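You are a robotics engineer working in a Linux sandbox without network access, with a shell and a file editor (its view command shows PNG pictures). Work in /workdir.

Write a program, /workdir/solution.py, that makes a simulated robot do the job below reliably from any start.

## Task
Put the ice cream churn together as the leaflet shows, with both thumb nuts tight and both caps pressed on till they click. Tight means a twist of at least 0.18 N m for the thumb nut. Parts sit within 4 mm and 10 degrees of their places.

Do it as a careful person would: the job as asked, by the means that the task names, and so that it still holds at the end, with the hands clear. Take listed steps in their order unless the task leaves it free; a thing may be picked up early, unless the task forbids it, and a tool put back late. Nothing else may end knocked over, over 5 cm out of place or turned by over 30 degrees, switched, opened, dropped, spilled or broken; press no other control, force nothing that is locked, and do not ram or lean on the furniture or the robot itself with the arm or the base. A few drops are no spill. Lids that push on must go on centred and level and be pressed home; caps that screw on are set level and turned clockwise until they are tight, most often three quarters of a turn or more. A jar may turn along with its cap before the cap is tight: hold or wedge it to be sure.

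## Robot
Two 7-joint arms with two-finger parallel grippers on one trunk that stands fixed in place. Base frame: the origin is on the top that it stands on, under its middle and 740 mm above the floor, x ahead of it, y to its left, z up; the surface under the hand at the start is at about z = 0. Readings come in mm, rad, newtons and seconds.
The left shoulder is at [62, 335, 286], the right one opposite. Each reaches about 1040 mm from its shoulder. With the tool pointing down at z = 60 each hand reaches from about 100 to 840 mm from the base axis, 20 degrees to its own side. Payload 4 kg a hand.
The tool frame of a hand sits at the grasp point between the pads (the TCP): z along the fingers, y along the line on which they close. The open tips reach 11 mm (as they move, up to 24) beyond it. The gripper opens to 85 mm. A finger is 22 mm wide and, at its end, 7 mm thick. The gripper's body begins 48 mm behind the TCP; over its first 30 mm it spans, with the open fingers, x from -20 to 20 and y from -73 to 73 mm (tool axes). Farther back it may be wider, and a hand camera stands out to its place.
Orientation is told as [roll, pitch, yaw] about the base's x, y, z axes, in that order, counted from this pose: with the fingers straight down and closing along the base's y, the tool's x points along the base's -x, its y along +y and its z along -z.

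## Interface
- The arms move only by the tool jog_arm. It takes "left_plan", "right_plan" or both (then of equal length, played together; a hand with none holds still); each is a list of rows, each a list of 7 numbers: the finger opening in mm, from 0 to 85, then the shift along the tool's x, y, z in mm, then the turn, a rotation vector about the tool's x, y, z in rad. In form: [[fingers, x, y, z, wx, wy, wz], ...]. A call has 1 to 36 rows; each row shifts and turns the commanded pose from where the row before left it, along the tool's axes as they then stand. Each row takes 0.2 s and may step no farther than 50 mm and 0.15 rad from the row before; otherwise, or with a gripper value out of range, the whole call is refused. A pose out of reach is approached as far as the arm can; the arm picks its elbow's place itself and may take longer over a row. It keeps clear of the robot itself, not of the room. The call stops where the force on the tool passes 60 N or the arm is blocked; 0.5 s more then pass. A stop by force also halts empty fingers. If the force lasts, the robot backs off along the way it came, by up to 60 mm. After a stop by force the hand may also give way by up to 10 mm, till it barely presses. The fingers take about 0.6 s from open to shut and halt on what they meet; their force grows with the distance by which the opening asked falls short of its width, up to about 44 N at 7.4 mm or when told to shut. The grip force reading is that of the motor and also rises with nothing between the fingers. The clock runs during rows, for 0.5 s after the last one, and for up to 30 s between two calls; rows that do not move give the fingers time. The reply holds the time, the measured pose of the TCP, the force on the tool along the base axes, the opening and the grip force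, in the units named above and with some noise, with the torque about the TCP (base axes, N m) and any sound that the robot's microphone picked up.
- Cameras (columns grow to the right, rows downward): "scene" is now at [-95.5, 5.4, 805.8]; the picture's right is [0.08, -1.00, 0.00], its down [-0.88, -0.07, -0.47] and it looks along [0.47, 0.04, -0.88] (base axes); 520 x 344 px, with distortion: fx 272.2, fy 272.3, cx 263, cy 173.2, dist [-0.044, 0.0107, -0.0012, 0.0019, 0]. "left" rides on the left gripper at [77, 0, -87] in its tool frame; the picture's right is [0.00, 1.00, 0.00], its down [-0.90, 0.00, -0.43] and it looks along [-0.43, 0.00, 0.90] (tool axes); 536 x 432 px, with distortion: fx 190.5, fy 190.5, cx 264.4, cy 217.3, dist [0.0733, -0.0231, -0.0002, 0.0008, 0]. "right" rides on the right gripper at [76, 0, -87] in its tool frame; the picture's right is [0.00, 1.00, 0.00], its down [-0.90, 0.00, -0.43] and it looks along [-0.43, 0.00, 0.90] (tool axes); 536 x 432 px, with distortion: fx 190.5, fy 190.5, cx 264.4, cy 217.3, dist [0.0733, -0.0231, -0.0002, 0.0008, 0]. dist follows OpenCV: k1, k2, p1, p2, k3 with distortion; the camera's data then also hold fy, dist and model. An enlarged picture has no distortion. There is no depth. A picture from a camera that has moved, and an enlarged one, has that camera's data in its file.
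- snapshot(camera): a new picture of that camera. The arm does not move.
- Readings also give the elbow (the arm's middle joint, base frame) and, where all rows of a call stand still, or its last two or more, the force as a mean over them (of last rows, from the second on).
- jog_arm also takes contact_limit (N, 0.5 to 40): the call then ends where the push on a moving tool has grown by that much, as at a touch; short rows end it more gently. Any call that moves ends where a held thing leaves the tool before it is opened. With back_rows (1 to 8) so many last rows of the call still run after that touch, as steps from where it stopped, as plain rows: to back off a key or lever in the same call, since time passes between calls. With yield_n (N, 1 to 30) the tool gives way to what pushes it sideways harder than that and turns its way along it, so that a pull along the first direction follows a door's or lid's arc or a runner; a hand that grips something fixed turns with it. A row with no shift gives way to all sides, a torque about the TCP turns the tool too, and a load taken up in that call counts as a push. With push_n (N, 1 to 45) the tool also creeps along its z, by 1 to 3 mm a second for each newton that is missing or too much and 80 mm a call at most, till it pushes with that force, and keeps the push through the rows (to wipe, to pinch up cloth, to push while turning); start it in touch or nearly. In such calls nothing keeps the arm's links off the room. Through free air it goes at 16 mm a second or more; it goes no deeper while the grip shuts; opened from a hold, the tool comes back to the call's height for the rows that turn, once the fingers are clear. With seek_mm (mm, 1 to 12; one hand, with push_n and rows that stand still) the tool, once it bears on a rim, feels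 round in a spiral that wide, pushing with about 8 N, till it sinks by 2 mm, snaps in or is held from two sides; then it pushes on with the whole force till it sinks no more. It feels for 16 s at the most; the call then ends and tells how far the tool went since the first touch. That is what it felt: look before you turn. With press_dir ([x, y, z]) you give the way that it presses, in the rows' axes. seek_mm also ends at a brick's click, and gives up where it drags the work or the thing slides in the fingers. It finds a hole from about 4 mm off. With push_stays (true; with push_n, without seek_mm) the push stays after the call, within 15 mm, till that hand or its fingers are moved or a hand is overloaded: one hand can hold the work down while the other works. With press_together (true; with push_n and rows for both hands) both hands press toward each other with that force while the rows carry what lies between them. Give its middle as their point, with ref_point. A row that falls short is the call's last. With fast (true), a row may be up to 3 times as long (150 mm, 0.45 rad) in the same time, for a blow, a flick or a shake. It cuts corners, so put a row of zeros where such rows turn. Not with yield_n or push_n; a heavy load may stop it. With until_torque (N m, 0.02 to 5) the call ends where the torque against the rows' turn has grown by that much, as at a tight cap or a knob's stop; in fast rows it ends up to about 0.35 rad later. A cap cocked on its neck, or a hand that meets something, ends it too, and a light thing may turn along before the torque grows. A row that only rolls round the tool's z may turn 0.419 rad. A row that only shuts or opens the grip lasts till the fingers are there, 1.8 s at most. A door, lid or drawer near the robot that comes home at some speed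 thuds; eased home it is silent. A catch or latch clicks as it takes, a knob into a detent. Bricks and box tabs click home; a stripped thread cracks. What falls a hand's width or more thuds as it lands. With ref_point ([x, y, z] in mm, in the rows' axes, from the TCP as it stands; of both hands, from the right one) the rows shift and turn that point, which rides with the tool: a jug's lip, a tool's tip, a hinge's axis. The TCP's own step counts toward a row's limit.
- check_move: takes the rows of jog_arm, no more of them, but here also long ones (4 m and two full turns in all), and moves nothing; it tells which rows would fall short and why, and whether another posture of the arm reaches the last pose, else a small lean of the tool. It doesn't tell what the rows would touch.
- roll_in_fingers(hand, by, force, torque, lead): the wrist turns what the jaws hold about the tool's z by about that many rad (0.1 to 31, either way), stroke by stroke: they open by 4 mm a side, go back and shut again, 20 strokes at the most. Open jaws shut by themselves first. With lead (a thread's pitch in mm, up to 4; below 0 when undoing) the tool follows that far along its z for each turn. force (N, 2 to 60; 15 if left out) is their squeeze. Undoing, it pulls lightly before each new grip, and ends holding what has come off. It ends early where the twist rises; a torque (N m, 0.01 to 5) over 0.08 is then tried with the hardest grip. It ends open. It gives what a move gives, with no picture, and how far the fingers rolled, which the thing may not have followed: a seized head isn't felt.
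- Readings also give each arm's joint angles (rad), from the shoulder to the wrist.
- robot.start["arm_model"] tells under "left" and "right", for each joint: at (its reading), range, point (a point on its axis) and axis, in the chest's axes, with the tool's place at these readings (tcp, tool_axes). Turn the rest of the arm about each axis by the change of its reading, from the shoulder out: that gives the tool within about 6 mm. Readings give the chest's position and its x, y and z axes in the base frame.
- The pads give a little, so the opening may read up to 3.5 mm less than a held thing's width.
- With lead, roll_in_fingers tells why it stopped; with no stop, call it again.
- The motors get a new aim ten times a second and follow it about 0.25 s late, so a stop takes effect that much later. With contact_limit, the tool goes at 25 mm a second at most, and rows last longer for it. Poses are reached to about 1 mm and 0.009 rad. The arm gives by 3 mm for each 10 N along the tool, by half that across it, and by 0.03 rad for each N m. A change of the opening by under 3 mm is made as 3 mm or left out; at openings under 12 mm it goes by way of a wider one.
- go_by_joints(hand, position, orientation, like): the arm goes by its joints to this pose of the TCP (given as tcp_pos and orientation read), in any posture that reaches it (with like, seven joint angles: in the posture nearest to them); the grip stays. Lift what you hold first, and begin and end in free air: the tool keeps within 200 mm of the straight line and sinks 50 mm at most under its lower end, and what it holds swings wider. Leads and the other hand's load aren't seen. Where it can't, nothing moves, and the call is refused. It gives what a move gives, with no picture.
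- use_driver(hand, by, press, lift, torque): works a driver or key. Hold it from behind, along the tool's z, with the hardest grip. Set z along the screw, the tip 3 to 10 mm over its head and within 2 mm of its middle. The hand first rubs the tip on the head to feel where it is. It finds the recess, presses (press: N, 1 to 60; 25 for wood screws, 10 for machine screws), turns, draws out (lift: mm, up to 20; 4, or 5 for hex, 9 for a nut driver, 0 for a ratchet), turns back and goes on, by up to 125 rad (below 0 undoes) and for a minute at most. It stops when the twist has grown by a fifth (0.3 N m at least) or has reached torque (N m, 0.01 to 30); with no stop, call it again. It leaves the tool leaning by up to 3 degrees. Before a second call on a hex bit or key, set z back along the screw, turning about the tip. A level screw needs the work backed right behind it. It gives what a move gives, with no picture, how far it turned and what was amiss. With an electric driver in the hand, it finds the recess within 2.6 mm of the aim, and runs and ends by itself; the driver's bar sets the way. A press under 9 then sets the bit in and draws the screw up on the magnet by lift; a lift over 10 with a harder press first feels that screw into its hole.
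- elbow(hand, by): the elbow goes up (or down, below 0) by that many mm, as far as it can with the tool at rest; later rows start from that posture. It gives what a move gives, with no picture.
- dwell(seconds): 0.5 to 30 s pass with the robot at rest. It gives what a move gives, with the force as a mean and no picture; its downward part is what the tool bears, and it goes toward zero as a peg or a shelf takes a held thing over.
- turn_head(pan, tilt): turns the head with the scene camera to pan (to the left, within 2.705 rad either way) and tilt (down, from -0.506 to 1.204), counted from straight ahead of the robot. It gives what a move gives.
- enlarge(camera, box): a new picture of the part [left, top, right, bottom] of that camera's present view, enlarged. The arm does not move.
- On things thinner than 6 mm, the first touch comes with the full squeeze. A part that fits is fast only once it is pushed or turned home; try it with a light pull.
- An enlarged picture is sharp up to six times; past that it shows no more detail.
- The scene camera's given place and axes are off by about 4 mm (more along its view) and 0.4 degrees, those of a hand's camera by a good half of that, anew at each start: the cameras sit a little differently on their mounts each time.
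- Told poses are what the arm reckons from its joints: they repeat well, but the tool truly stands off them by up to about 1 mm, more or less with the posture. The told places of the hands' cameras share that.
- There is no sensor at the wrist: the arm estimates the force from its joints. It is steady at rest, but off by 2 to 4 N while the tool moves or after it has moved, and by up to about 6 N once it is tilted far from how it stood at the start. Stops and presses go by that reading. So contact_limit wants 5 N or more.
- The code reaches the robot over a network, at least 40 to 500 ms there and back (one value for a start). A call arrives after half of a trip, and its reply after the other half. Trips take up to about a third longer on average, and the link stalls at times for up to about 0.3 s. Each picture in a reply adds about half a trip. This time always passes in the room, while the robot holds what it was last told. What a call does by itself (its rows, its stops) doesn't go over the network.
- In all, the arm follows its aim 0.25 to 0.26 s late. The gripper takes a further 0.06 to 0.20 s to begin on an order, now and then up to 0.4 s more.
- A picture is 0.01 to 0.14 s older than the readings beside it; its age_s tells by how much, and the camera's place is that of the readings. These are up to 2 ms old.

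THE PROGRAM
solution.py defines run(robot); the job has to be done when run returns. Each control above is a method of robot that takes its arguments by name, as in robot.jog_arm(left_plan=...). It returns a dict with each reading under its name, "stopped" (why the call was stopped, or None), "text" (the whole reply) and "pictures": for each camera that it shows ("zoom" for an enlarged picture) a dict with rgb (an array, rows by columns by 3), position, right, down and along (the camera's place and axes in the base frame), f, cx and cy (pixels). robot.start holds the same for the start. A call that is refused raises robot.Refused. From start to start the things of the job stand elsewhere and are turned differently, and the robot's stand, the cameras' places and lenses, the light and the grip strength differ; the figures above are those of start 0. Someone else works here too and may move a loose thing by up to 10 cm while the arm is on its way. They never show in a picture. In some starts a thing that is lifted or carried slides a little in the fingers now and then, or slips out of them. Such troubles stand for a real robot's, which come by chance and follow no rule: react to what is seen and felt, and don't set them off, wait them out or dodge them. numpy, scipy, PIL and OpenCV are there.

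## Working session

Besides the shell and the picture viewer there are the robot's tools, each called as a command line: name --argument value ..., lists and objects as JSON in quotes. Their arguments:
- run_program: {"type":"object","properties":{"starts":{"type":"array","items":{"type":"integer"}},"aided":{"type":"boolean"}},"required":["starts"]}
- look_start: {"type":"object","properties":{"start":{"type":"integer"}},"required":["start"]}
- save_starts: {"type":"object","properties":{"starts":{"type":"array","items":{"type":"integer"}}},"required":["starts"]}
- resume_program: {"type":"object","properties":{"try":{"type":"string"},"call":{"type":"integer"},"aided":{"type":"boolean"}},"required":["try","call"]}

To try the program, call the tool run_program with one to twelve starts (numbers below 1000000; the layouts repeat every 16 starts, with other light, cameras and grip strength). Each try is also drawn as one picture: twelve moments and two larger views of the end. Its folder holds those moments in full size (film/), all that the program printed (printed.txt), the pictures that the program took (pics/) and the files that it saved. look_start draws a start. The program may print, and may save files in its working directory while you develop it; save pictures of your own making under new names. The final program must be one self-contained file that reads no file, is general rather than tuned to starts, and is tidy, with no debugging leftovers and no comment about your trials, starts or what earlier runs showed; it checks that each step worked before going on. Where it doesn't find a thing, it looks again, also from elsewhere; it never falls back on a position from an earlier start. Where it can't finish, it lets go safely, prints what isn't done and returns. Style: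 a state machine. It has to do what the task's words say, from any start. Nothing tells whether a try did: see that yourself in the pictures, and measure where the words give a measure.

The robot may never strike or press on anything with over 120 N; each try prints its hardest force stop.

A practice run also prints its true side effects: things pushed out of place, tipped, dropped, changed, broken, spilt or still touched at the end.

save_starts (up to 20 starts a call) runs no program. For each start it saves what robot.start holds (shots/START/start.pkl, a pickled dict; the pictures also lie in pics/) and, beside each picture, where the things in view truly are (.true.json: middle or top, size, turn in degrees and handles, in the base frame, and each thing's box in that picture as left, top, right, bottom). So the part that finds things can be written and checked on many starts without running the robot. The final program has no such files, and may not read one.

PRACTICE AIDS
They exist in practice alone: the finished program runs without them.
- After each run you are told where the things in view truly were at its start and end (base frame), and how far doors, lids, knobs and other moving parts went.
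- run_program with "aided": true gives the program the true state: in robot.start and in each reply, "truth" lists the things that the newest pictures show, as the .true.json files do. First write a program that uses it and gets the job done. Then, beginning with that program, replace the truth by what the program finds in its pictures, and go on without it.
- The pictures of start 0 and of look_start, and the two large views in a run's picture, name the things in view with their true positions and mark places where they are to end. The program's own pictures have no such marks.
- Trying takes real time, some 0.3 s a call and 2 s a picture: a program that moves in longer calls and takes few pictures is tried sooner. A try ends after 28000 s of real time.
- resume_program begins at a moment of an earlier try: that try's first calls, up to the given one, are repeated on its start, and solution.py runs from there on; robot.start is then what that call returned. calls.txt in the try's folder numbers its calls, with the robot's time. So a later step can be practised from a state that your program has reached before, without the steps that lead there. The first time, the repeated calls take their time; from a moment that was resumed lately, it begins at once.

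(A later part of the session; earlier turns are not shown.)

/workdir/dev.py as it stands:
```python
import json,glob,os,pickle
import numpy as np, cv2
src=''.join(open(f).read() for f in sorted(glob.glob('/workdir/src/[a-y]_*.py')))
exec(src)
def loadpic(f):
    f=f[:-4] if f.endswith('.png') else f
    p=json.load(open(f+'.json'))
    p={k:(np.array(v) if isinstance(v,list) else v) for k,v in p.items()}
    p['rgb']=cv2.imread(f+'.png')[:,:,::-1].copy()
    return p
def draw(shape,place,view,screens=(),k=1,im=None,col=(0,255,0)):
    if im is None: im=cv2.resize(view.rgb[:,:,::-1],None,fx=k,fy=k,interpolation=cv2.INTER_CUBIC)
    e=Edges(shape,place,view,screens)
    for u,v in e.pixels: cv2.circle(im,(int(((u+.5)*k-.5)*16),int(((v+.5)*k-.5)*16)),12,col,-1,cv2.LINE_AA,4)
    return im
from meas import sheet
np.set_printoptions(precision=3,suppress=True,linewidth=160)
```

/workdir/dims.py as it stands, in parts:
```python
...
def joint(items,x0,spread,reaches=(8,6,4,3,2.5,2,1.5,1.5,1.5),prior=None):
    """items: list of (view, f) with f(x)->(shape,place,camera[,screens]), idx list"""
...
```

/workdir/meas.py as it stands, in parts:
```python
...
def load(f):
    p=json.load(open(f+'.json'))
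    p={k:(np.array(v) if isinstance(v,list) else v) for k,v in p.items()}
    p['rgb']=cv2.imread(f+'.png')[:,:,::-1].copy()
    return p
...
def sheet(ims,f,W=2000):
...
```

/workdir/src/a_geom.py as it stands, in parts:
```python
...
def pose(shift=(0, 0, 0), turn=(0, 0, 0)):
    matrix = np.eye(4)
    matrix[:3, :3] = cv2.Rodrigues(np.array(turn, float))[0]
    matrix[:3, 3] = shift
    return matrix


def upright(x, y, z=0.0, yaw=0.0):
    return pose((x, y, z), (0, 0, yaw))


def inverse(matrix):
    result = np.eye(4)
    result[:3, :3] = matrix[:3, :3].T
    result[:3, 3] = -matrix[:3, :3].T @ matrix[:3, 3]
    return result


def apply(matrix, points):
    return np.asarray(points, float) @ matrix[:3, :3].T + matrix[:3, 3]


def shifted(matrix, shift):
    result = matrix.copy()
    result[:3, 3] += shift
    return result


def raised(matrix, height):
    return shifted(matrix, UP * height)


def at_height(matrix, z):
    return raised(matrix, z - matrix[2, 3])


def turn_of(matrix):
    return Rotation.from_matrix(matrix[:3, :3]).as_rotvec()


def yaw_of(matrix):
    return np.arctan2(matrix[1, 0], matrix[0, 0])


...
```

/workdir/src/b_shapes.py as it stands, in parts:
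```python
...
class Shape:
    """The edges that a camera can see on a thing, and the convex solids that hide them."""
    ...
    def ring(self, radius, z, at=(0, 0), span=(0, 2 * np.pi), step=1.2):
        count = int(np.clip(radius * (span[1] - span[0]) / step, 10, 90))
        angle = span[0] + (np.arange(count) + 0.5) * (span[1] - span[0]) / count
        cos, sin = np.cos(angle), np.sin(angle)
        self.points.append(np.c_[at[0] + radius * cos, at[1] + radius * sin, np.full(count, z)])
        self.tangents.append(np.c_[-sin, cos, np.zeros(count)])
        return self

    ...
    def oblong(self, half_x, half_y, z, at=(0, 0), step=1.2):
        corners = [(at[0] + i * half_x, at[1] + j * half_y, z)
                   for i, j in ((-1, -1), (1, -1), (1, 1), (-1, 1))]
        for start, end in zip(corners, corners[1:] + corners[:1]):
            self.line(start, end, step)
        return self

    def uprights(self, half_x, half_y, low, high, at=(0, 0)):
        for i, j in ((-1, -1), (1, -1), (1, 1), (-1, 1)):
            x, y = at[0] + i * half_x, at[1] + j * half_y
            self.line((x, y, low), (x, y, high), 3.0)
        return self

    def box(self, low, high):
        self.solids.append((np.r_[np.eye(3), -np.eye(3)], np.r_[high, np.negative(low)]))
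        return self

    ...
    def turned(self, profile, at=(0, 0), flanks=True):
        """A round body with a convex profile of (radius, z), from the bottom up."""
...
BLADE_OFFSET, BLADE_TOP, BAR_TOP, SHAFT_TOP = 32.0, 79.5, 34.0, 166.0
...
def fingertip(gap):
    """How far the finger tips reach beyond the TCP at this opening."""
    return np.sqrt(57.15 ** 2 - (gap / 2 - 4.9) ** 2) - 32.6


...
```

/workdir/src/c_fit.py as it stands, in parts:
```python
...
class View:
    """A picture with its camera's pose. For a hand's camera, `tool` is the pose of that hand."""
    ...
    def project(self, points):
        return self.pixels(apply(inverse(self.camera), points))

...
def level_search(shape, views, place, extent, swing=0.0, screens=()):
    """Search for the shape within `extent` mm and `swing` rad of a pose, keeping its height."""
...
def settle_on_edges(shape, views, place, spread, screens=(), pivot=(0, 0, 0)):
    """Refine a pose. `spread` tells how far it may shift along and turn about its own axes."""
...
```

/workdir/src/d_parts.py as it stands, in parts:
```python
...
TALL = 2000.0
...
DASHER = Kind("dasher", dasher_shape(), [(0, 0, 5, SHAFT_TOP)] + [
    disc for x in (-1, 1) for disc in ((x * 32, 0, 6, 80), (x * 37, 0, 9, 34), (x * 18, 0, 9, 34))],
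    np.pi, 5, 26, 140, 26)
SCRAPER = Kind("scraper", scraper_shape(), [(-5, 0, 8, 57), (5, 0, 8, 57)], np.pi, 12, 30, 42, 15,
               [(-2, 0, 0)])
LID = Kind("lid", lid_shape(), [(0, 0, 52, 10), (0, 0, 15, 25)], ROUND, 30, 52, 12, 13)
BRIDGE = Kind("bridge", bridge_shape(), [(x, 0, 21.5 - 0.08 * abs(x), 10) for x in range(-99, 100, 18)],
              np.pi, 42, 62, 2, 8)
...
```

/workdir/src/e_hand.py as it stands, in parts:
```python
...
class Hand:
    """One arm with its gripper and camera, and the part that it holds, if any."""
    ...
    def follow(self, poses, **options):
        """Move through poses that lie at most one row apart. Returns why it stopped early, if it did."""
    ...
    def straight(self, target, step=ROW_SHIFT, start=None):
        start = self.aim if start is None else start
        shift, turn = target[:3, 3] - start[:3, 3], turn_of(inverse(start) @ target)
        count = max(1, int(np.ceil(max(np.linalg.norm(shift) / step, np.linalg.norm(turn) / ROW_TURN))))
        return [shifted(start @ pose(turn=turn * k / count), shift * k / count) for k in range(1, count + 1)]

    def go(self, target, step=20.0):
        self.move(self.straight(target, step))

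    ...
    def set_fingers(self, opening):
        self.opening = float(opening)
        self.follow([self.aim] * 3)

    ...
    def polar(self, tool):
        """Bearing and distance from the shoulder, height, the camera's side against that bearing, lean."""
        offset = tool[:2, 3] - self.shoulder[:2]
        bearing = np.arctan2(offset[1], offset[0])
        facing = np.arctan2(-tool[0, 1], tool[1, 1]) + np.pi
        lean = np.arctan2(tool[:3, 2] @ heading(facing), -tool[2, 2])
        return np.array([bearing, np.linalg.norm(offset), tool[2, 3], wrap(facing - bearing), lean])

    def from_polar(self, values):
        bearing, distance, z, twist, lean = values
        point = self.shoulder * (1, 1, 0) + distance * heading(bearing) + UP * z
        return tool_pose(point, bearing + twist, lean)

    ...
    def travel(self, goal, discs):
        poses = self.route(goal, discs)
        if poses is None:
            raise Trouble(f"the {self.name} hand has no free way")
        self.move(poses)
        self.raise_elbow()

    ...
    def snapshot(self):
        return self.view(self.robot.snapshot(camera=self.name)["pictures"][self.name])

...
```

View /workdir/pics/a.png

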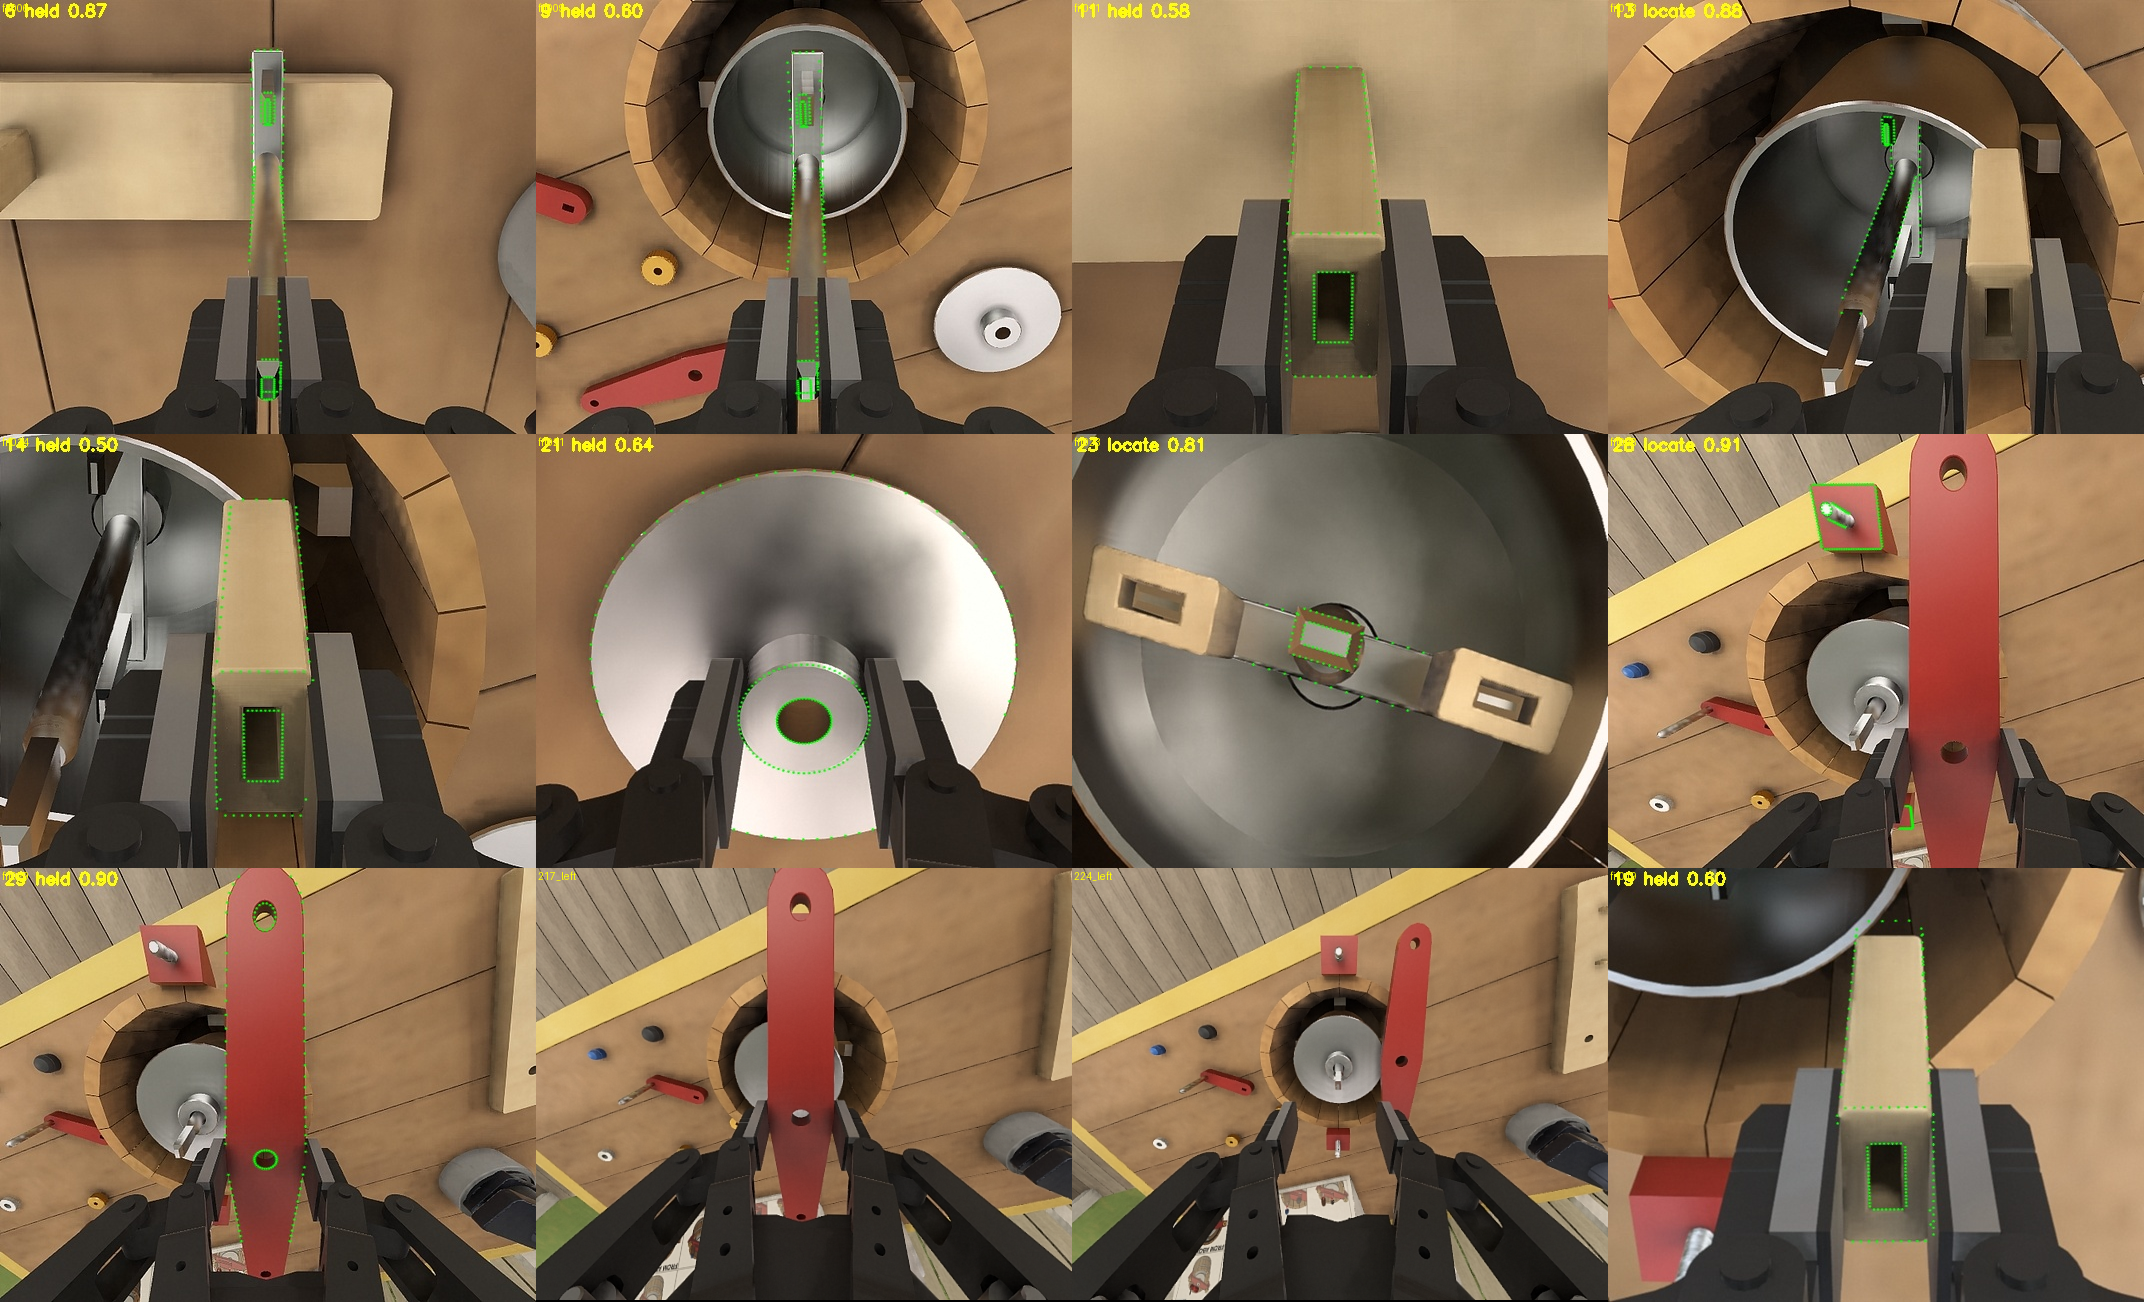

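```bash
cd /workdir && cat > t6.py <<'EOF'
from dims import *
def recs(d):
    out=[]
    for n,what,name,place,share,vd in pickle.load(open(d+'/records.pkl','rb')):
        v=View.__new__(View); v.__dict__.update(vd); v.blurred={}; out.append((n,what,name,place,share,v))
    return out
if __name__=='__main__':
  for n,what,name,place,share,v in recs('runs/013_start0'):
    m=inverse(v.tool)@v.told
    h=inverse(v.camera)@place
    print(n,what,name,m[:3,3],np.degrees(turn_of(m)), 'in cam',h[:3,3] if what=='held' else '')
EOF
python3 t6.py; sed -n 165,195p runs/013_start0/calls.txt | tr '\n' ';'; cat runs/013_start0/pics/211_zoom.json
```

```text
0 locate cream can [ 76.868  -1.153 -87.201] [-19.998 -19.963  88.306] in cam 
1 held cream can [ 77.319  -0.71  -87.001] [-19.986 -19.996  88.353] in cam [-48.629 -17.911 203.749]
2 held cream can [ 76.916  -0.85  -86.8  ] [-19.896 -19.953  88.348] in cam [-48.157 -17.967 204.008]
3 locate tub [ 77.296  -0.138 -87.269] [-19.875 -19.894  88.317] in cam 
4 held cream can [ 77.296  -0.138 -87.269] [-19.873 -19.892  88.314] in cam [-47.937 -17.889 204.358]
5 locate dasher [ 76.265  -0.83  -87.151] [-19.925 -19.936  88.28 ] in cam 
6 held dasher [ 76.69   -0.622 -87.055] [-19.871 -20.008  88.235] in cam [  0.221 -44.473 254.468]
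7 held dasher [ 76.69   -0.97  -87.052] [-19.932 -19.937  88.27 ] in cam [  0.04  -44.882 254.541]
8 locate cream can [ 77.265   0.146 -86.835] [-19.897 -19.903  88.355] in cam 
9 held dasher [ 77.265   0.146 -86.835] [-19.889 -19.902  88.356] in cam [  0.433 -44.698 254.424]
10 locate scraper [ 76.759   0.884 -86.841] [-20.115 -20.024  88.342] in cam 
11 held scraper [ 76.547   0.592 -87.12 ] [-20.102 -19.897  88.34 ] in cam [ -0.519  -2.531 166.039]
12 held scraper [ 76.69    0.731 -86.919] [-20.134 -19.879  88.37 ] in cam [ -0.53   -2.497 165.877]
13 locate dasher [ 77.515  -0.253 -87.006] [-19.934 -19.898  88.304] in cam 
14 held scraper [ 77.515  -0.253 -87.006] [-19.94  -19.899  88.305] in cam [  0.823  -2.518 165.347]
15 locate scraper [ 76.586   0.768 -87.099] [-20.065 -19.907  88.357] in cam 
16 held scraper [ 76.25    0.916 -87.1  ] [-20.044 -19.902  88.302] in cam [ -0.809  -3.258 166.797]
17 held scraper [ 76.385   0.49  -86.8  ] [-20.055 -19.87   88.338] in cam [ -0.888  -3.291 167.767]
18 locate dasher [ 77.307  -0.146 -87.051] [-19.887 -19.909  88.284] in cam 
19 held scraper [ 77.307  -0.146 -87.051] [-19.882 -19.912  88.284] in cam [ -0.175  -3.39  168.2  ]
20 locate lid [ 76.124  -0.594 -87.049] [-20.108 -19.959  88.346] in cam 
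21 held lid [ 75.889  -0.232 -87.049] [-20.065 -19.987  88.369] in cam [ -0.154  13.821 146.823]
22 held lid [ 76.027  -0.48  -86.95 ] [-20.08  -19.961  88.369] in cam [ -0.149  13.816 146.823]
23 locate dasher [ 75.38   -0.32  -87.379] [-20.042 -19.827  88.303] in cam 
24 held lid [ 75.378  -0.32  -87.279] [-20.045 -19.833  88.302] in cam [ -0.257  13.771 146.645]
25 locate bridge [ 76.707   0.628 -86.899] [-20.081 -19.956  88.328] in cam 
26 held bridge [ 76.532   0.531 -87.153] [-20.045 -19.887  88.352] in cam [  0.044  16.176 129.026]
27 held bridge [ 76.254   0.681 -87.053] [-20.034 -19.86   88.389] in cam [  0.047  16.098 129.098]
28 locate tub [ 77.372  -0.24  -86.943] [-19.893 -19.921  88.337] in cam 
29 held bridge [ 77.282  -0.28  -86.743] [-19.906 -19.917  88.33 ] in cam [  0.092  16.082 129.12 ]
30 locate collar [ 77.211   0.721 -86.932] [-20.005 -19.889  88.33 ] in cam 
165 315.3 s jog_arm;166 317.1 s jog_arm;167 318.9 s jog_arm;168 320.7 s jog_arm;169 322.1 s jog_arm;170 323.7 s jog_arm;171 323.8 s enlarge;172 325.9 s jog_arm;173 326.0 s enlarge;174 333.1 s jog_arm;175 333.1 s enlarge;176 333.4 s enlarge;177 335.1 s jog_arm;178 336.9 s jog_arm;179 338.6 s jog_arm;180 340.4 s jog_arm;181 342.2 s jog_arm;182 342.3 s snapshot;183 343.8 s jog_arm;184 345.0 s jog_arm;185 348.0 s jog_arm;186 349.8 s jog_arm;187 351.8 s jog_arm;188 351.9 s snapshot;189 358.0 s jog_arm;190 358.1 s enlarge;191 360.4 s jog_arm;192 362.1 s jog_arm;193 363.9 s jog_arm;194 365.7 s jog_arm;195 367.4 s jog_arm;{"position": [400.0, -87.8, 292.3], "right": [-0.913, -0.4079, -0.0024], "down": [-0.3682, 0.8216, 0.4352], "along": [-0.1756, 0.3981, -0.9004], "f": 228.4, "cx": 264.9, "cy": 252.6, "age_s": 0.054}
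```

```bash
cd /workdir && cat > t7.py <<'EOF'
from t6 import *
R={r[0]:r for r in recs('runs/013_start0')}
n,_,_,tub,_,v=R[28]; br=R[29][3]
d=upright(*tub[:2,3],16,yaw_of(tub))
scr=[(BRIDGE.shape,br),(LID.shape,upright(*tub[:2,3],111))]
ims=[]
for vv in (v,R[29][5]):
    p=level_search(DASHER.shape,[vv],d,4,0,scr); p,s=settle_on_edges(DASHER.shape,[vv],p,(1,1,.1,1e-4,1e-4,.03),scr)
    l=level_search(LID.shape,[vv],upright(*tub[:2,3],111),4,0,scr[:1]); l,s2=settle_on_edges(LID.shape,[vv],l,(1,1,1,1e-4,1e-4,1e-4),scr[:1])
    print((inverse(tub)@p)[:3,3],s,(inverse(tub)@l)[:3,3],s2)
    im=draw(DASHER.shape,p,vv,scr,k=4); im=draw(LID.shape,l,vv,scr[:1],k=4,im=im,col=(255,0,0))
    c=(vv.project(apply(p,(0,0,140)))*4).astype(int); ims.append(im[max(c[1]-300,0):c[1]+300,max(c[0]-300,0):c[0]+300])
# lid boss foot
n,_,_,lp,_,lv=R[21]
im=lv.rgb[:,:,::-1].copy()
im=cv2.resize(im,None,fx=2,fy=2,interpolation=cv2.INTER_CUBIC)
for z,col in ((10,(0,255,0)),(13,(255,0,0)),(16,(0,0,255))):
    im=draw(Shape().ring(15,z),lp,lv,k=2,im=im,col=col)
ims.append(im[300:800,300:800])
a=cv2.imread('runs/013_start0/pics/217_left.png'); ims.append(cv2.resize(a[200:300,214:314],None,fx=5,fy=5,interpolation=cv2.INTER_CUBIC))
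sheet(ims,'pics/a.png',2300)
EOF
python3 t7.py
```

```text
[ 0.576 -0.07  15.996] 0.7701257 [ -0.16   -0.414 111.389] 0.7946599
[ 0.455 -0.023 15.996] 0.7545687 [ -0.265  -0.447 111.172] 0.81894964
```

View /workdir/pics/a.png

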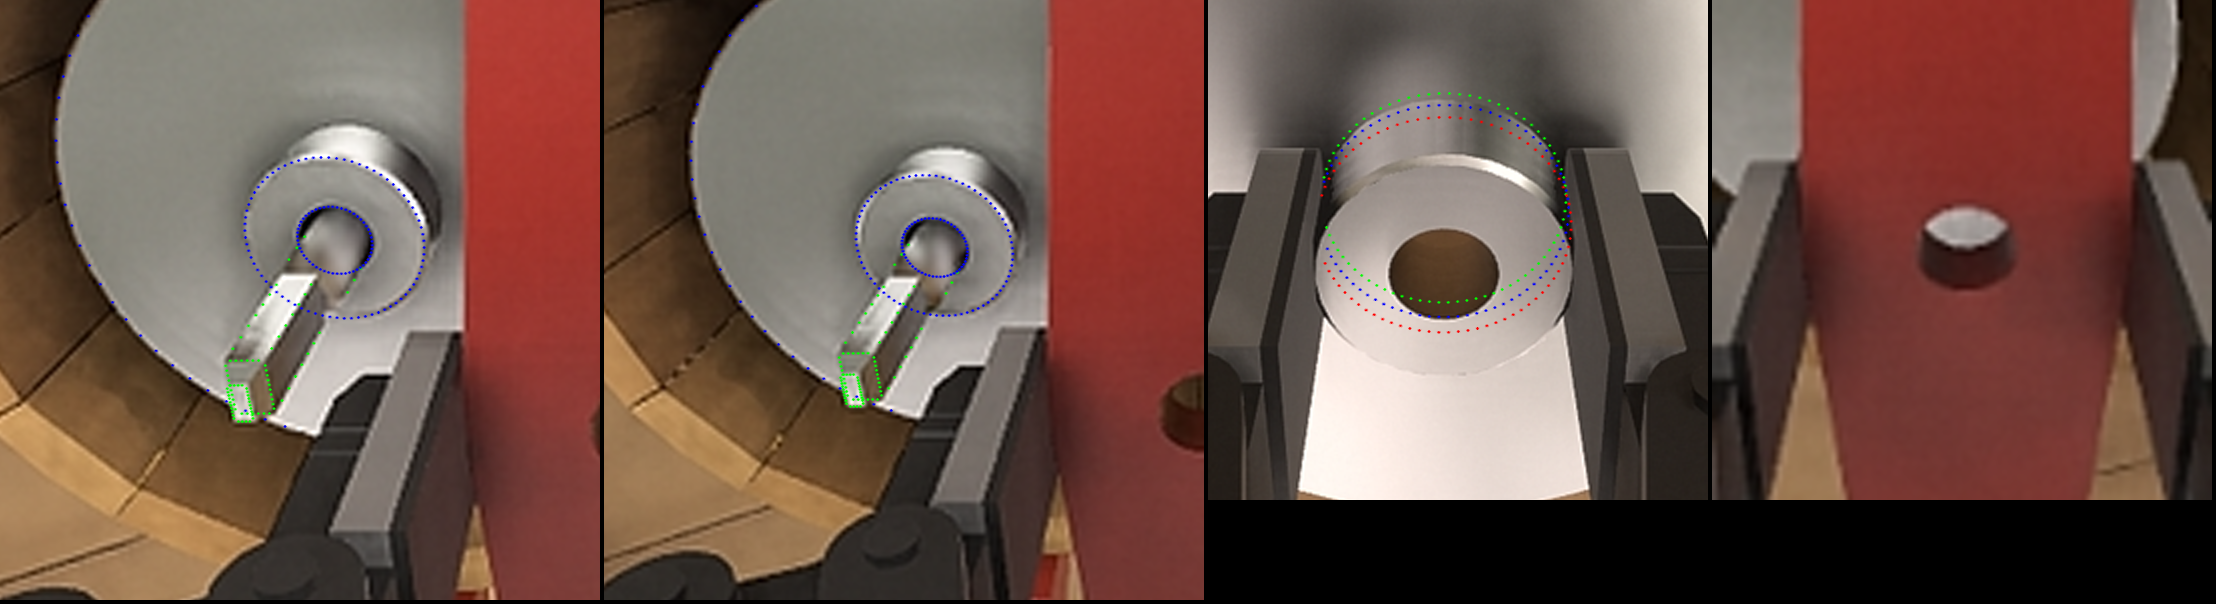

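```bash
cd /workdir && cat > solution.py <<'EOF'
import numpy as np
def run(robot):
    def show(tag,r):
        print(tag,r['left_tcp_pos'],r['left_orientation'],'F',r['left_wrist_force'],'T',r['left_wrist_torque'],r['left_finger_gap'],r['stopped'] and r['stopped'][:40])
    z=[0,0,0,0,0,0,0]
    r=robot.jog_arm(left_plan=[z]*3); show('rest',r); print(r['text'])
    r=robot.jog_arm(left_plan=[[0,0,0,-6,0,0,0]]+[z]*3); show('up6',r)
    for k in range(14):
        r=robot.jog_arm(left_plan=[[0,0,0,1,0,0,0]]+[z]*3); show(k,r)
    r=robot.enlarge(camera='left',box=[204,190,324,290])
    print([t for t in robot.snapshot(camera='left')['truth'] if t['name'] in('bridge bar','dasher shaft','can lid')])
    robot.enlarge(camera='scene',box=[230,90,330,170])
EOF
```

```text
(no output)
```

resume_program --try "013_start0" --call 182 --aided true

```text
start 0: the program ran to its end; ended at 365 s after 19 calls; force stops 0; side effects: ic dasher is still touched; ic bridge is still touched; picture: runs/014_start0/film.png
truly, at the start (base frame, mm): churn tub middle [414.0, 6.0, 81.0], turned 114.0 degrees; cream can middle [286.0, -184.0, 53.0], turned -147.0 degrees; dasher shaft middle [81.0, -152.0, 83.0], turned 45.0 degrees; can lid middle [192.0, 115.0, 13.0], turned 179.0 degrees; wooden scraper middle [198.0, -269.0, 51.0], turned 45.0 degrees; wooden scraper middle [156.0, -226.0, 51.0], turned 45.0 degrees; bridge bar middle [400.0, 272.0, 5.0], turned 43.0 degrees; bearing collar middle [672.0, 369.0, 4.0], turned 103.0 degrees; crank arm middle [570.0, 159.0, 37.0], turned 3.0 degrees; crank grip middle [535.0, 365.0, 25.0], turned -71.0 degrees; thumb nut middle [462.0, 181.0, 8.0], turned 91.0 degrees; thumb nut middle [533.0, 291.0, 8.0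], turned 151.0 degrees; shaft cap middle [617.0, 82.0, 9.0], turned -31.0 degrees; grip cap middle [688.0, 149.0, 8.0], turned -170.0 degrees; leaflet middle [353.0, 497.0, 133.0], turned 42.0 degrees
truly, at the end (base frame, mm): churn tub middle [414.0, 6.0, 81.0], turned 114.0 degrees; cream can middle [419.0, 8.0, 70.0], turned -94.0 degrees; can lid middle [426.0, 11.0, 129.0], turned 145.0 degrees; bridge bar middle [414.0, 3.0, 188.0], turned -66.0 degrees; bearing collar middle [672.0, 369.0, 4.0], turned 103.0 degrees; crank arm middle [570.0, 159.0, 37.0], turned 3.0 degrees; crank grip middle [535.0, 365.0, 25.0], turned -71.0 degrees; thumb nut middle [462.0, 181.0, 8.0], turned 91.0 degrees; thumb nut middle [533.0, 291.0, 8.0], turned 151.0 degrees; shaft cap middle [617.0, 82.0, 9.0], turned -31.0 degrees; grip cap middle [688.0, 149.0, 8.0], turned -170.0 degrees
12, 0.225]
left_elbow: [238.9, 232.0, 654.0]
right_tcp_pos: [385.5, -449.9, 421.4]
right_orientation: [-0.002, 0.003, 2.8]
right_wrist_force: [-0.5, -0.7, 0.1]
right_mean force: [-0.48, -0.74, 0.09]
right_wrist_torque: [0.01, -0.08, 0.28]
right_finger_gap: 39.6
right_gripper_force: 0.0
right_joint angles: [0.117, 0.073, 0.529, 1.426, -0.038, 1.651, 0.065]
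right_elbow: [94.1, -331.7, 705.0]
left joints allow a turn about the tool's z of: [3.491, -4.363]
chest position: [-0.0, -0.0, 285.8]
chest axes: [[1.0, 0.0, 0.0003], [0.0, 1.0, 0.0], [-0.0003, 0.0, 1.0]]
head pan, tilt: [0.084, 1.084]
up6 [412.9, 7.3, 208.3] [-0.012, -0.005, 1.995] F [-4.0, -2.3, 12.0] T [0.16, -0.24, -0.09] 42.0 None
0 [412.5, 6.9, 208.2] [-0.012, -0.003, 1.995] F [-3.9, -2.2, 12.8] T [0.15, -0.25, -0.1] 42.0 None
1 [413.1, 7.3, 208.2] [-0.014, -0.004, 1.995] F [-3.9, -2.7, 14.9] T [0.22, -0.25, -0.11] 42.0 None
2 [412.7, 6.5, 208.1] [-0.016, -0.002, 1.995] F [-4.1, -3.0, 16.7] T [0.26, -0.27, -0.11] 42.0 None
3 [412.5, 6.2, 208.0] [-0.017, 0.0, 1.995] F [-4.3, -3.0, 18.5] T [0.23, -0.28, -0.12] 42.0 None
4 [413.1, 6.1, 208.0] [-0.017, 0.0, 1.993] F [-5.3, -3.5, 20.3] T [0.29, -0.39, -0.12] 42.0 None
5 [413.2, 5.9, 207.9] [-0.019, 0.002, 1.993] F [-5.7, -3.4, 21.9] T [0.25, -0.43, -0.12] 42.0 None
6 [413.3, 5.6, 207.8] [-0.021, 0.004, 1.993] F [-6.0, -3.6, 23.2] T [0.26, -0.46, -0.13] 42.0 None
7 [413.5, 4.9, 207.6] [-0.023, 0.004, 1.993] F [-6.7, -3.9, 23.8] T [0.3, -0.58, -0.11] 42.0 None
8 [413.8, 4.7, 207.6] [-0.024, 0.005, 1.993] F [-6.4, -3.6, 26.0] T [0.22, -0.55, -0.11] 42.0 None
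9 [413.1, 4.1, 207.6] [-0.026, 0.007, 1.993] F [-6.6, -3.2, 27.4] T [0.27, -0.56, -0.09] 42.0 None
10 [413.5, 4.3, 207.6] [-0.028, 0.009, 1.993] F [-6.7, -3.4, 30.0] T [0.34, -0.58, -0.08] 42.0 None
11 [413.5, 4.4, 207.6] [-0.028, 0.009, 1.993] F [-6.5, -3.4, 28.9] T [0.31, -0.55, -0.09] 42.0 None
12 [413.1, 4.0, 207.5] [-0.03, 0.009, 1.993] F [-7.6, -2.8, 33.6] T [0.4, -0.63, -0.03] 42.0 None
13 [413.1, 4.0, 207.5] [-0.03, 0.009, 1.993] F [-7.6, -2.8, 33.7] T [0.39, -0.63, -0.05] 42.0 None
[{'name': 'dasher shaft', 'centre': [424.0, 10.0, 103.0], 'size': [88.0, 12.0, 166.0], 'yaw': 115.0, 'tilt': 8, 'foot_top_z': [20.0, 187.0]}, {'name': 'can lid', 'centre': [426.0, 11.0, 129.0], 'size': [104.0, 104.0, 25.0], 'yaw': 145.0, 'tilt': 8, 'foot_top_z': [107.0, 151.0]}, {'name': 'bridge bar', 'centre': [414.0, 3.0, 188.0], 'size': [224.0, 42.0, 10.0], 'yaw': -66.0, 'tilt': 2, 'foot_top_z': [182.0, 195.0]}]
```

```bash
cd /workdir && cat > ex.py <<'EOF'
def run(robot):
    np.set_printoptions(precision=2,suppress=True,linewidth=160)
    hands={}
    for n in ('left','right'): hands[n]=Hand(robot,n,hands)
    discs=np.array([(0,0,55,TALL),(414,6,120,170),(286,-184,50,106),(353,497,200,270),(570,159,50,80),(535,365,20,50)])
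    for n,spots,gaps in (('left',[(740,290),(270,200)],(85,62,52,44,34,26,0)),('right',[(400,-130)],(62,44,0))):
        h=hands[n]
        for sp in spots:
            b=h.polar(upright(*sp))
            h.travel(h.from_polar((b[0],b[1],70,0.5,0)),discs)
            for g in gaps:
                h.set_fingers(g)
                base=at_height(h.aim,fingertip(g)+16)
                h.go(base)
                s0=h.follow(h.straight(raised(h.aim,-10),4),contact_limit=5)
                z0=h.tool[2,3]
                s=h.follow(h.straight(at_height(h.aim,fingertip(g)-8),1),contact_limit=6)
                z1=h.tool[2,3]; f1=h.force
                h.follow([h.aim]*5,push_n=6)
                print(n,sp,g,h.gap,'model',fingertip(g).round(1),'free',s0 and s0[:18],round(z0-fingertip(g),1),'touch',s and s[:18],z1.round(1),f1,'push',h.tool[2,3].round(1),h.force)
                h.aim=shifted(base,(0,0,0)) if False else h.tool.copy()
                h.go(at_height(base,60))
        h.travel(h.rest,discs)
EOF
cat src/[a-e]_*.py ex.py > solution.py
```

```text
(no output)
```

run_program --starts '[0]' --aided true

```text
start 0: the program crashed; ended at 151 s after 88 calls; force stops 0; side effects: none; picture: runs/015_start0/film.png
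truly, at the start (base frame, mm): churn tub middle [414.0, 6.0, 81.0], turned 114.0 degrees; cream can middle [286.0, -184.0, 53.0], turned -147.0 degrees; dasher shaft middle [81.0, -152.0, 83.0], turned 45.0 degrees; can lid middle [192.0, 115.0, 13.0], turned 179.0 degrees; wooden scraper middle [198.0, -269.0, 51.0], turned 45.0 degrees; wooden scraper middle [156.0, -226.0, 51.0], turned 45.0 degrees; bridge bar middle [400.0, 272.0, 5.0], turned 43.0 degrees; bearing collar middle [672.0, 369.0, 4.0], turned 103.0 degrees; crank arm middle [570.0, 159.0, 37.0], turned 3.0 degrees; crank grip middle [535.0, 365.0, 25.0], turned -71.0 degrees; thumb nut middle [462.0, 181.0, 8.0], turned 91.0 degrees; thumb nut middle [533.0, 291.0, 8.0], turned 151.0 degrees; shaft cap middle [617.0, 82.0, 9.0], turned -31.0 degrees; grip cap middle [688.0, 149.0, 8.0], turned -170.0 degrees; leaflet middle [353.0, 497.0, 133.0], turned 42.0 degrees
truly, at the end (base frame, mm): churn tub middle [414.0, 6.0, 81.0], turned 114.0 degrees; cream can middle [286.0, -184.0, 53.0], turned -147.0 degrees; dasher shaft middle [81.0, -152.0, 83.0], turned 45.0 degrees; can lid middle [192.0, 115.0, 13.0], turned 179.0 degrees; wooden scraper middle [198.0, -269.0, 51.0], turned 45.0 degrees; wooden scraper middle [156.0, -226.0, 51.0], turned 45.0 degrees; bridge bar middle [430.0, 347.0, 5.0], turned 43.0 degrees; bearing collar middle [672.0, 369.0, 4.0], turned 103.0 degrees; crank arm middle [570.0, 159.0, 37.0], turned 3.0 degrees; crank grip middle [535.0, 365.0, 25.0], turned -71.0 degrees; thumb nut middle [462.0, 181.0, 8.0], turned 91.0 degrees; thumb nut middle [533.0, 291.0, 8.0], turned 151.0 degrees; shaft cap middle [617.0, 82.0, 9.0], turned -31.0 degrees; grip cap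 middle [688.0, 149.0, 8.0], turned -170.0 degrees; leaflet middle [353.0, 497.0, 133.0], turned 42.0 degrees
left (740, 290) 85 85.6 model 10.4 free None 6.3 touch stopped in row 12  11.3 [-1.2  0.2  0.7] push 11.1 [-3.   0.4  6.3]
left (740, 290) 62 62.7 model 18.2 free None 0.7 touch stopped in row 6 ( 18.8 [-0.8  0.4  1.5] push 18.6 [-3.4  0.3  6.6]
left (740, 290) 52 52.4 model 20.5 free None 2.5 touch stopped in row 7 ( 20.9 [-0.1 -0.8  1.4] push 20.8 [-2.8 -0.6  6.9]
left (740, 290) 44 44.9 model 21.9 free None 2.4 touch stopped in row 7 ( 22.3 [-0.9  1.1  0.7] push 22.2 [-4.3  1.3  7.5]
left (740, 290) 34 34.3 model 23.3 free None 1.5 touch stopped in row 7 ( 23.6 [-1.1  0.4  0.3] push 23.6 [-3.8  0.6  5.7]
left (740, 290) 26 26.4 model 24.0 free None 1.6 touch stopped in row 7 ( 24.2 [-1.1  1.1  1.8] push 24.1 [-3.9  1.2  6.7]
left (740, 290) 0 0.0 model 24.3 free None 2.4 touch stopped in row 8 ( 24.4 [-0.7  1.   0.3] push 24.3 [-3.5  1.1  5.6]
left (270, 200) 85 85.1 model 10.4 free None 3.2 touch stopped in row 6 ( 11.1 [-0.7  0.6  1.5] push 10.8 [-0.8  0.8  6. ]
left (270, 200) 62 62.0 model 18.2 free None 4.4 touch stopped in row 9 ( 18.6 [-0.6 -0.9  0.6] push 18.5 [-1.2 -0.6  5.7]
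left (270, 200) 52 51.9 model 20.5 free None 3.4 touch stopped in row 7 ( 20.8 [ 0.3 -0.2  2.2] push 20.7 [-0.1 -0.2  5. ]
left (270, 200) 44 44.0 model 21.9 free None 5.2 touch stopped in row 6 ( 22.1 [-1.4 -0.6  2.5] push 22.1 [-1.7 -0.5  5.4]
left (270, 200) 34 34.1 model 23.3 free None 4.3 touch stopped in row 7 ( 23.4 [-1.1  1.5  1.9] push 23.4 [-1.6  1.6  7.7]
left (270, 200) 26 26.0 model 24.0 free None 4.3 touch stopped in row 6 ( 23.8 [-2.3 -0.4  1.3] push 23.8 [-2.9 -0.1  7. ]
left (270, 200) 0 0.0 model 24.3 free None 5.0 touch stopped in row 8 ( 24.1 [-0.6 -0.7  1.3] push 24.0 [-1.2 -0.6  6.7]
Traceback (most recent call last):
  File "solution.py", line 822, in run
    h.travel(h.from_polar((b[0],b[1],70,0.5,0)),discs)
    ~~~~~~~~^^^^^^^^^^^^^^^^^^^^^^^^^^^^^^^^^^^^^^^^^^
  File "solution.py", line 784, in travel
    raise Trouble(f"the {self.name} hand has no free way")
<run_path>.Trouble: the right hand has no free way
```

```bash
cd /workdir && cat > t8.py <<'EOF'
from t6 import *
R=[(s,)+r for s in (0,4) for r in recs(f'runs/013_start{s}')]
def scr(d):
    sx,sy,hx,hy,top,ux,uy,bot,bx,by=d
    s=Shape().oblong(sx,sy,57,step=.6).oblong(hx,hy,top).oblong(bx,by,bot,step=2).uprights(ux,uy,0,57).box((-10.4,-5.4,bot),(10.4,5.4,top))
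    return s
def das(d):
    tx,ty,gx,gy,ch,bo,bx,by,bt,wx,wy,bch,barx,bary,bart,sr=d
    shape = Shape().oblong(tx, ty, SHAFT_TOP, step=0.5).oblong(gx, gy, SHAFT_TOP - ch, step=0.8)
    shape.uprights(gx, gy, 139, SHAFT_TOP - ch).box((-gx, -gy, 138), (gx, gy, SHAFT_TOP - ch))
    shape.turned([(sr, bart), (sr, 136)])
    shape.oblong(barx, bary, bart, step=2.5).box((-barx, -bary, bart - 8), (barx, bary, bart))
    for sign in (-1, 1):
        x = sign * bo
        shape.oblong(bx, by, bt, (x, 0), 0.8).oblong(wx, wy, bt - bch, (x, 0))
        shape.box((x - wx, -wy, bart), (x + wx, wy, bt - bch))
    return shape
ims=[]
for name,fn,d0,sp in (('scraper',scr,[5.4,2.4,11,6,56.5,10.7,5.7,.5,11,6],[.5,.5,.3,.3,.5,.3,.3,.5,.3,.3]),('dasher',das,[2.7,1.2,4,2.5,3.6,32,3.7,.7,79.5,5,2,4,44,6,34,5],[.3,.3,.2,.2,1,.5,.3,.3,1,.3,.3,1,.3,.3,1,.1])):
    x0=list(d0);sp=list(sp);nd=len(d0);items=[]
    for s,n,what,nm,place,share,v in R:
        if nm!=name or (s==4 and n>=17) or (name=='dasher' and n in (13,18)): continue
        k=len(x0); x0+=[0]*6; sp+=[1,1,.3 if what=='locate' else 1,.002,.002 if what=='locate' else .01,.03]
        sc=[(SCRAPER.shape,place@upright(x,0,34)) for x in (-32,32)] if n==23 else []
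        items.append((v,(lambda x,k=k,place=place,v=v,sc=sc:(fn(x[:nd]),place@pose(x[k:k+3],x[k+3:k+6]),v.camera,sc)),list(range(nd))+list(range(k,k+6))))
    x,sd,sh=joint(items,x0,sp,(5,4,3,2.5,2,1.5,1.5))
    print(name,x[:nd],sh,len(items))
    for v,f,idx in (items[0],items[1],items[3],items[4]):
        r=f(x); ims.append(draw(r[0],r[1],v,r[3]))
sheet(ims,'pics/a.png',2200)
EOF
python3 t8.py
```

```text
scraper [ 5.385  2.329 10.98   5.894 57.046  9.989  6.01   0.414 11.239  6.341] 0.60555905 14
dasher [ 2.741  1.253  4.133  2.502  3.067 32.216  4.004  0.691 79.82   5.043  2.055  3.832 44.011  5.899 33.966  5.075] 0.8193845 9
```

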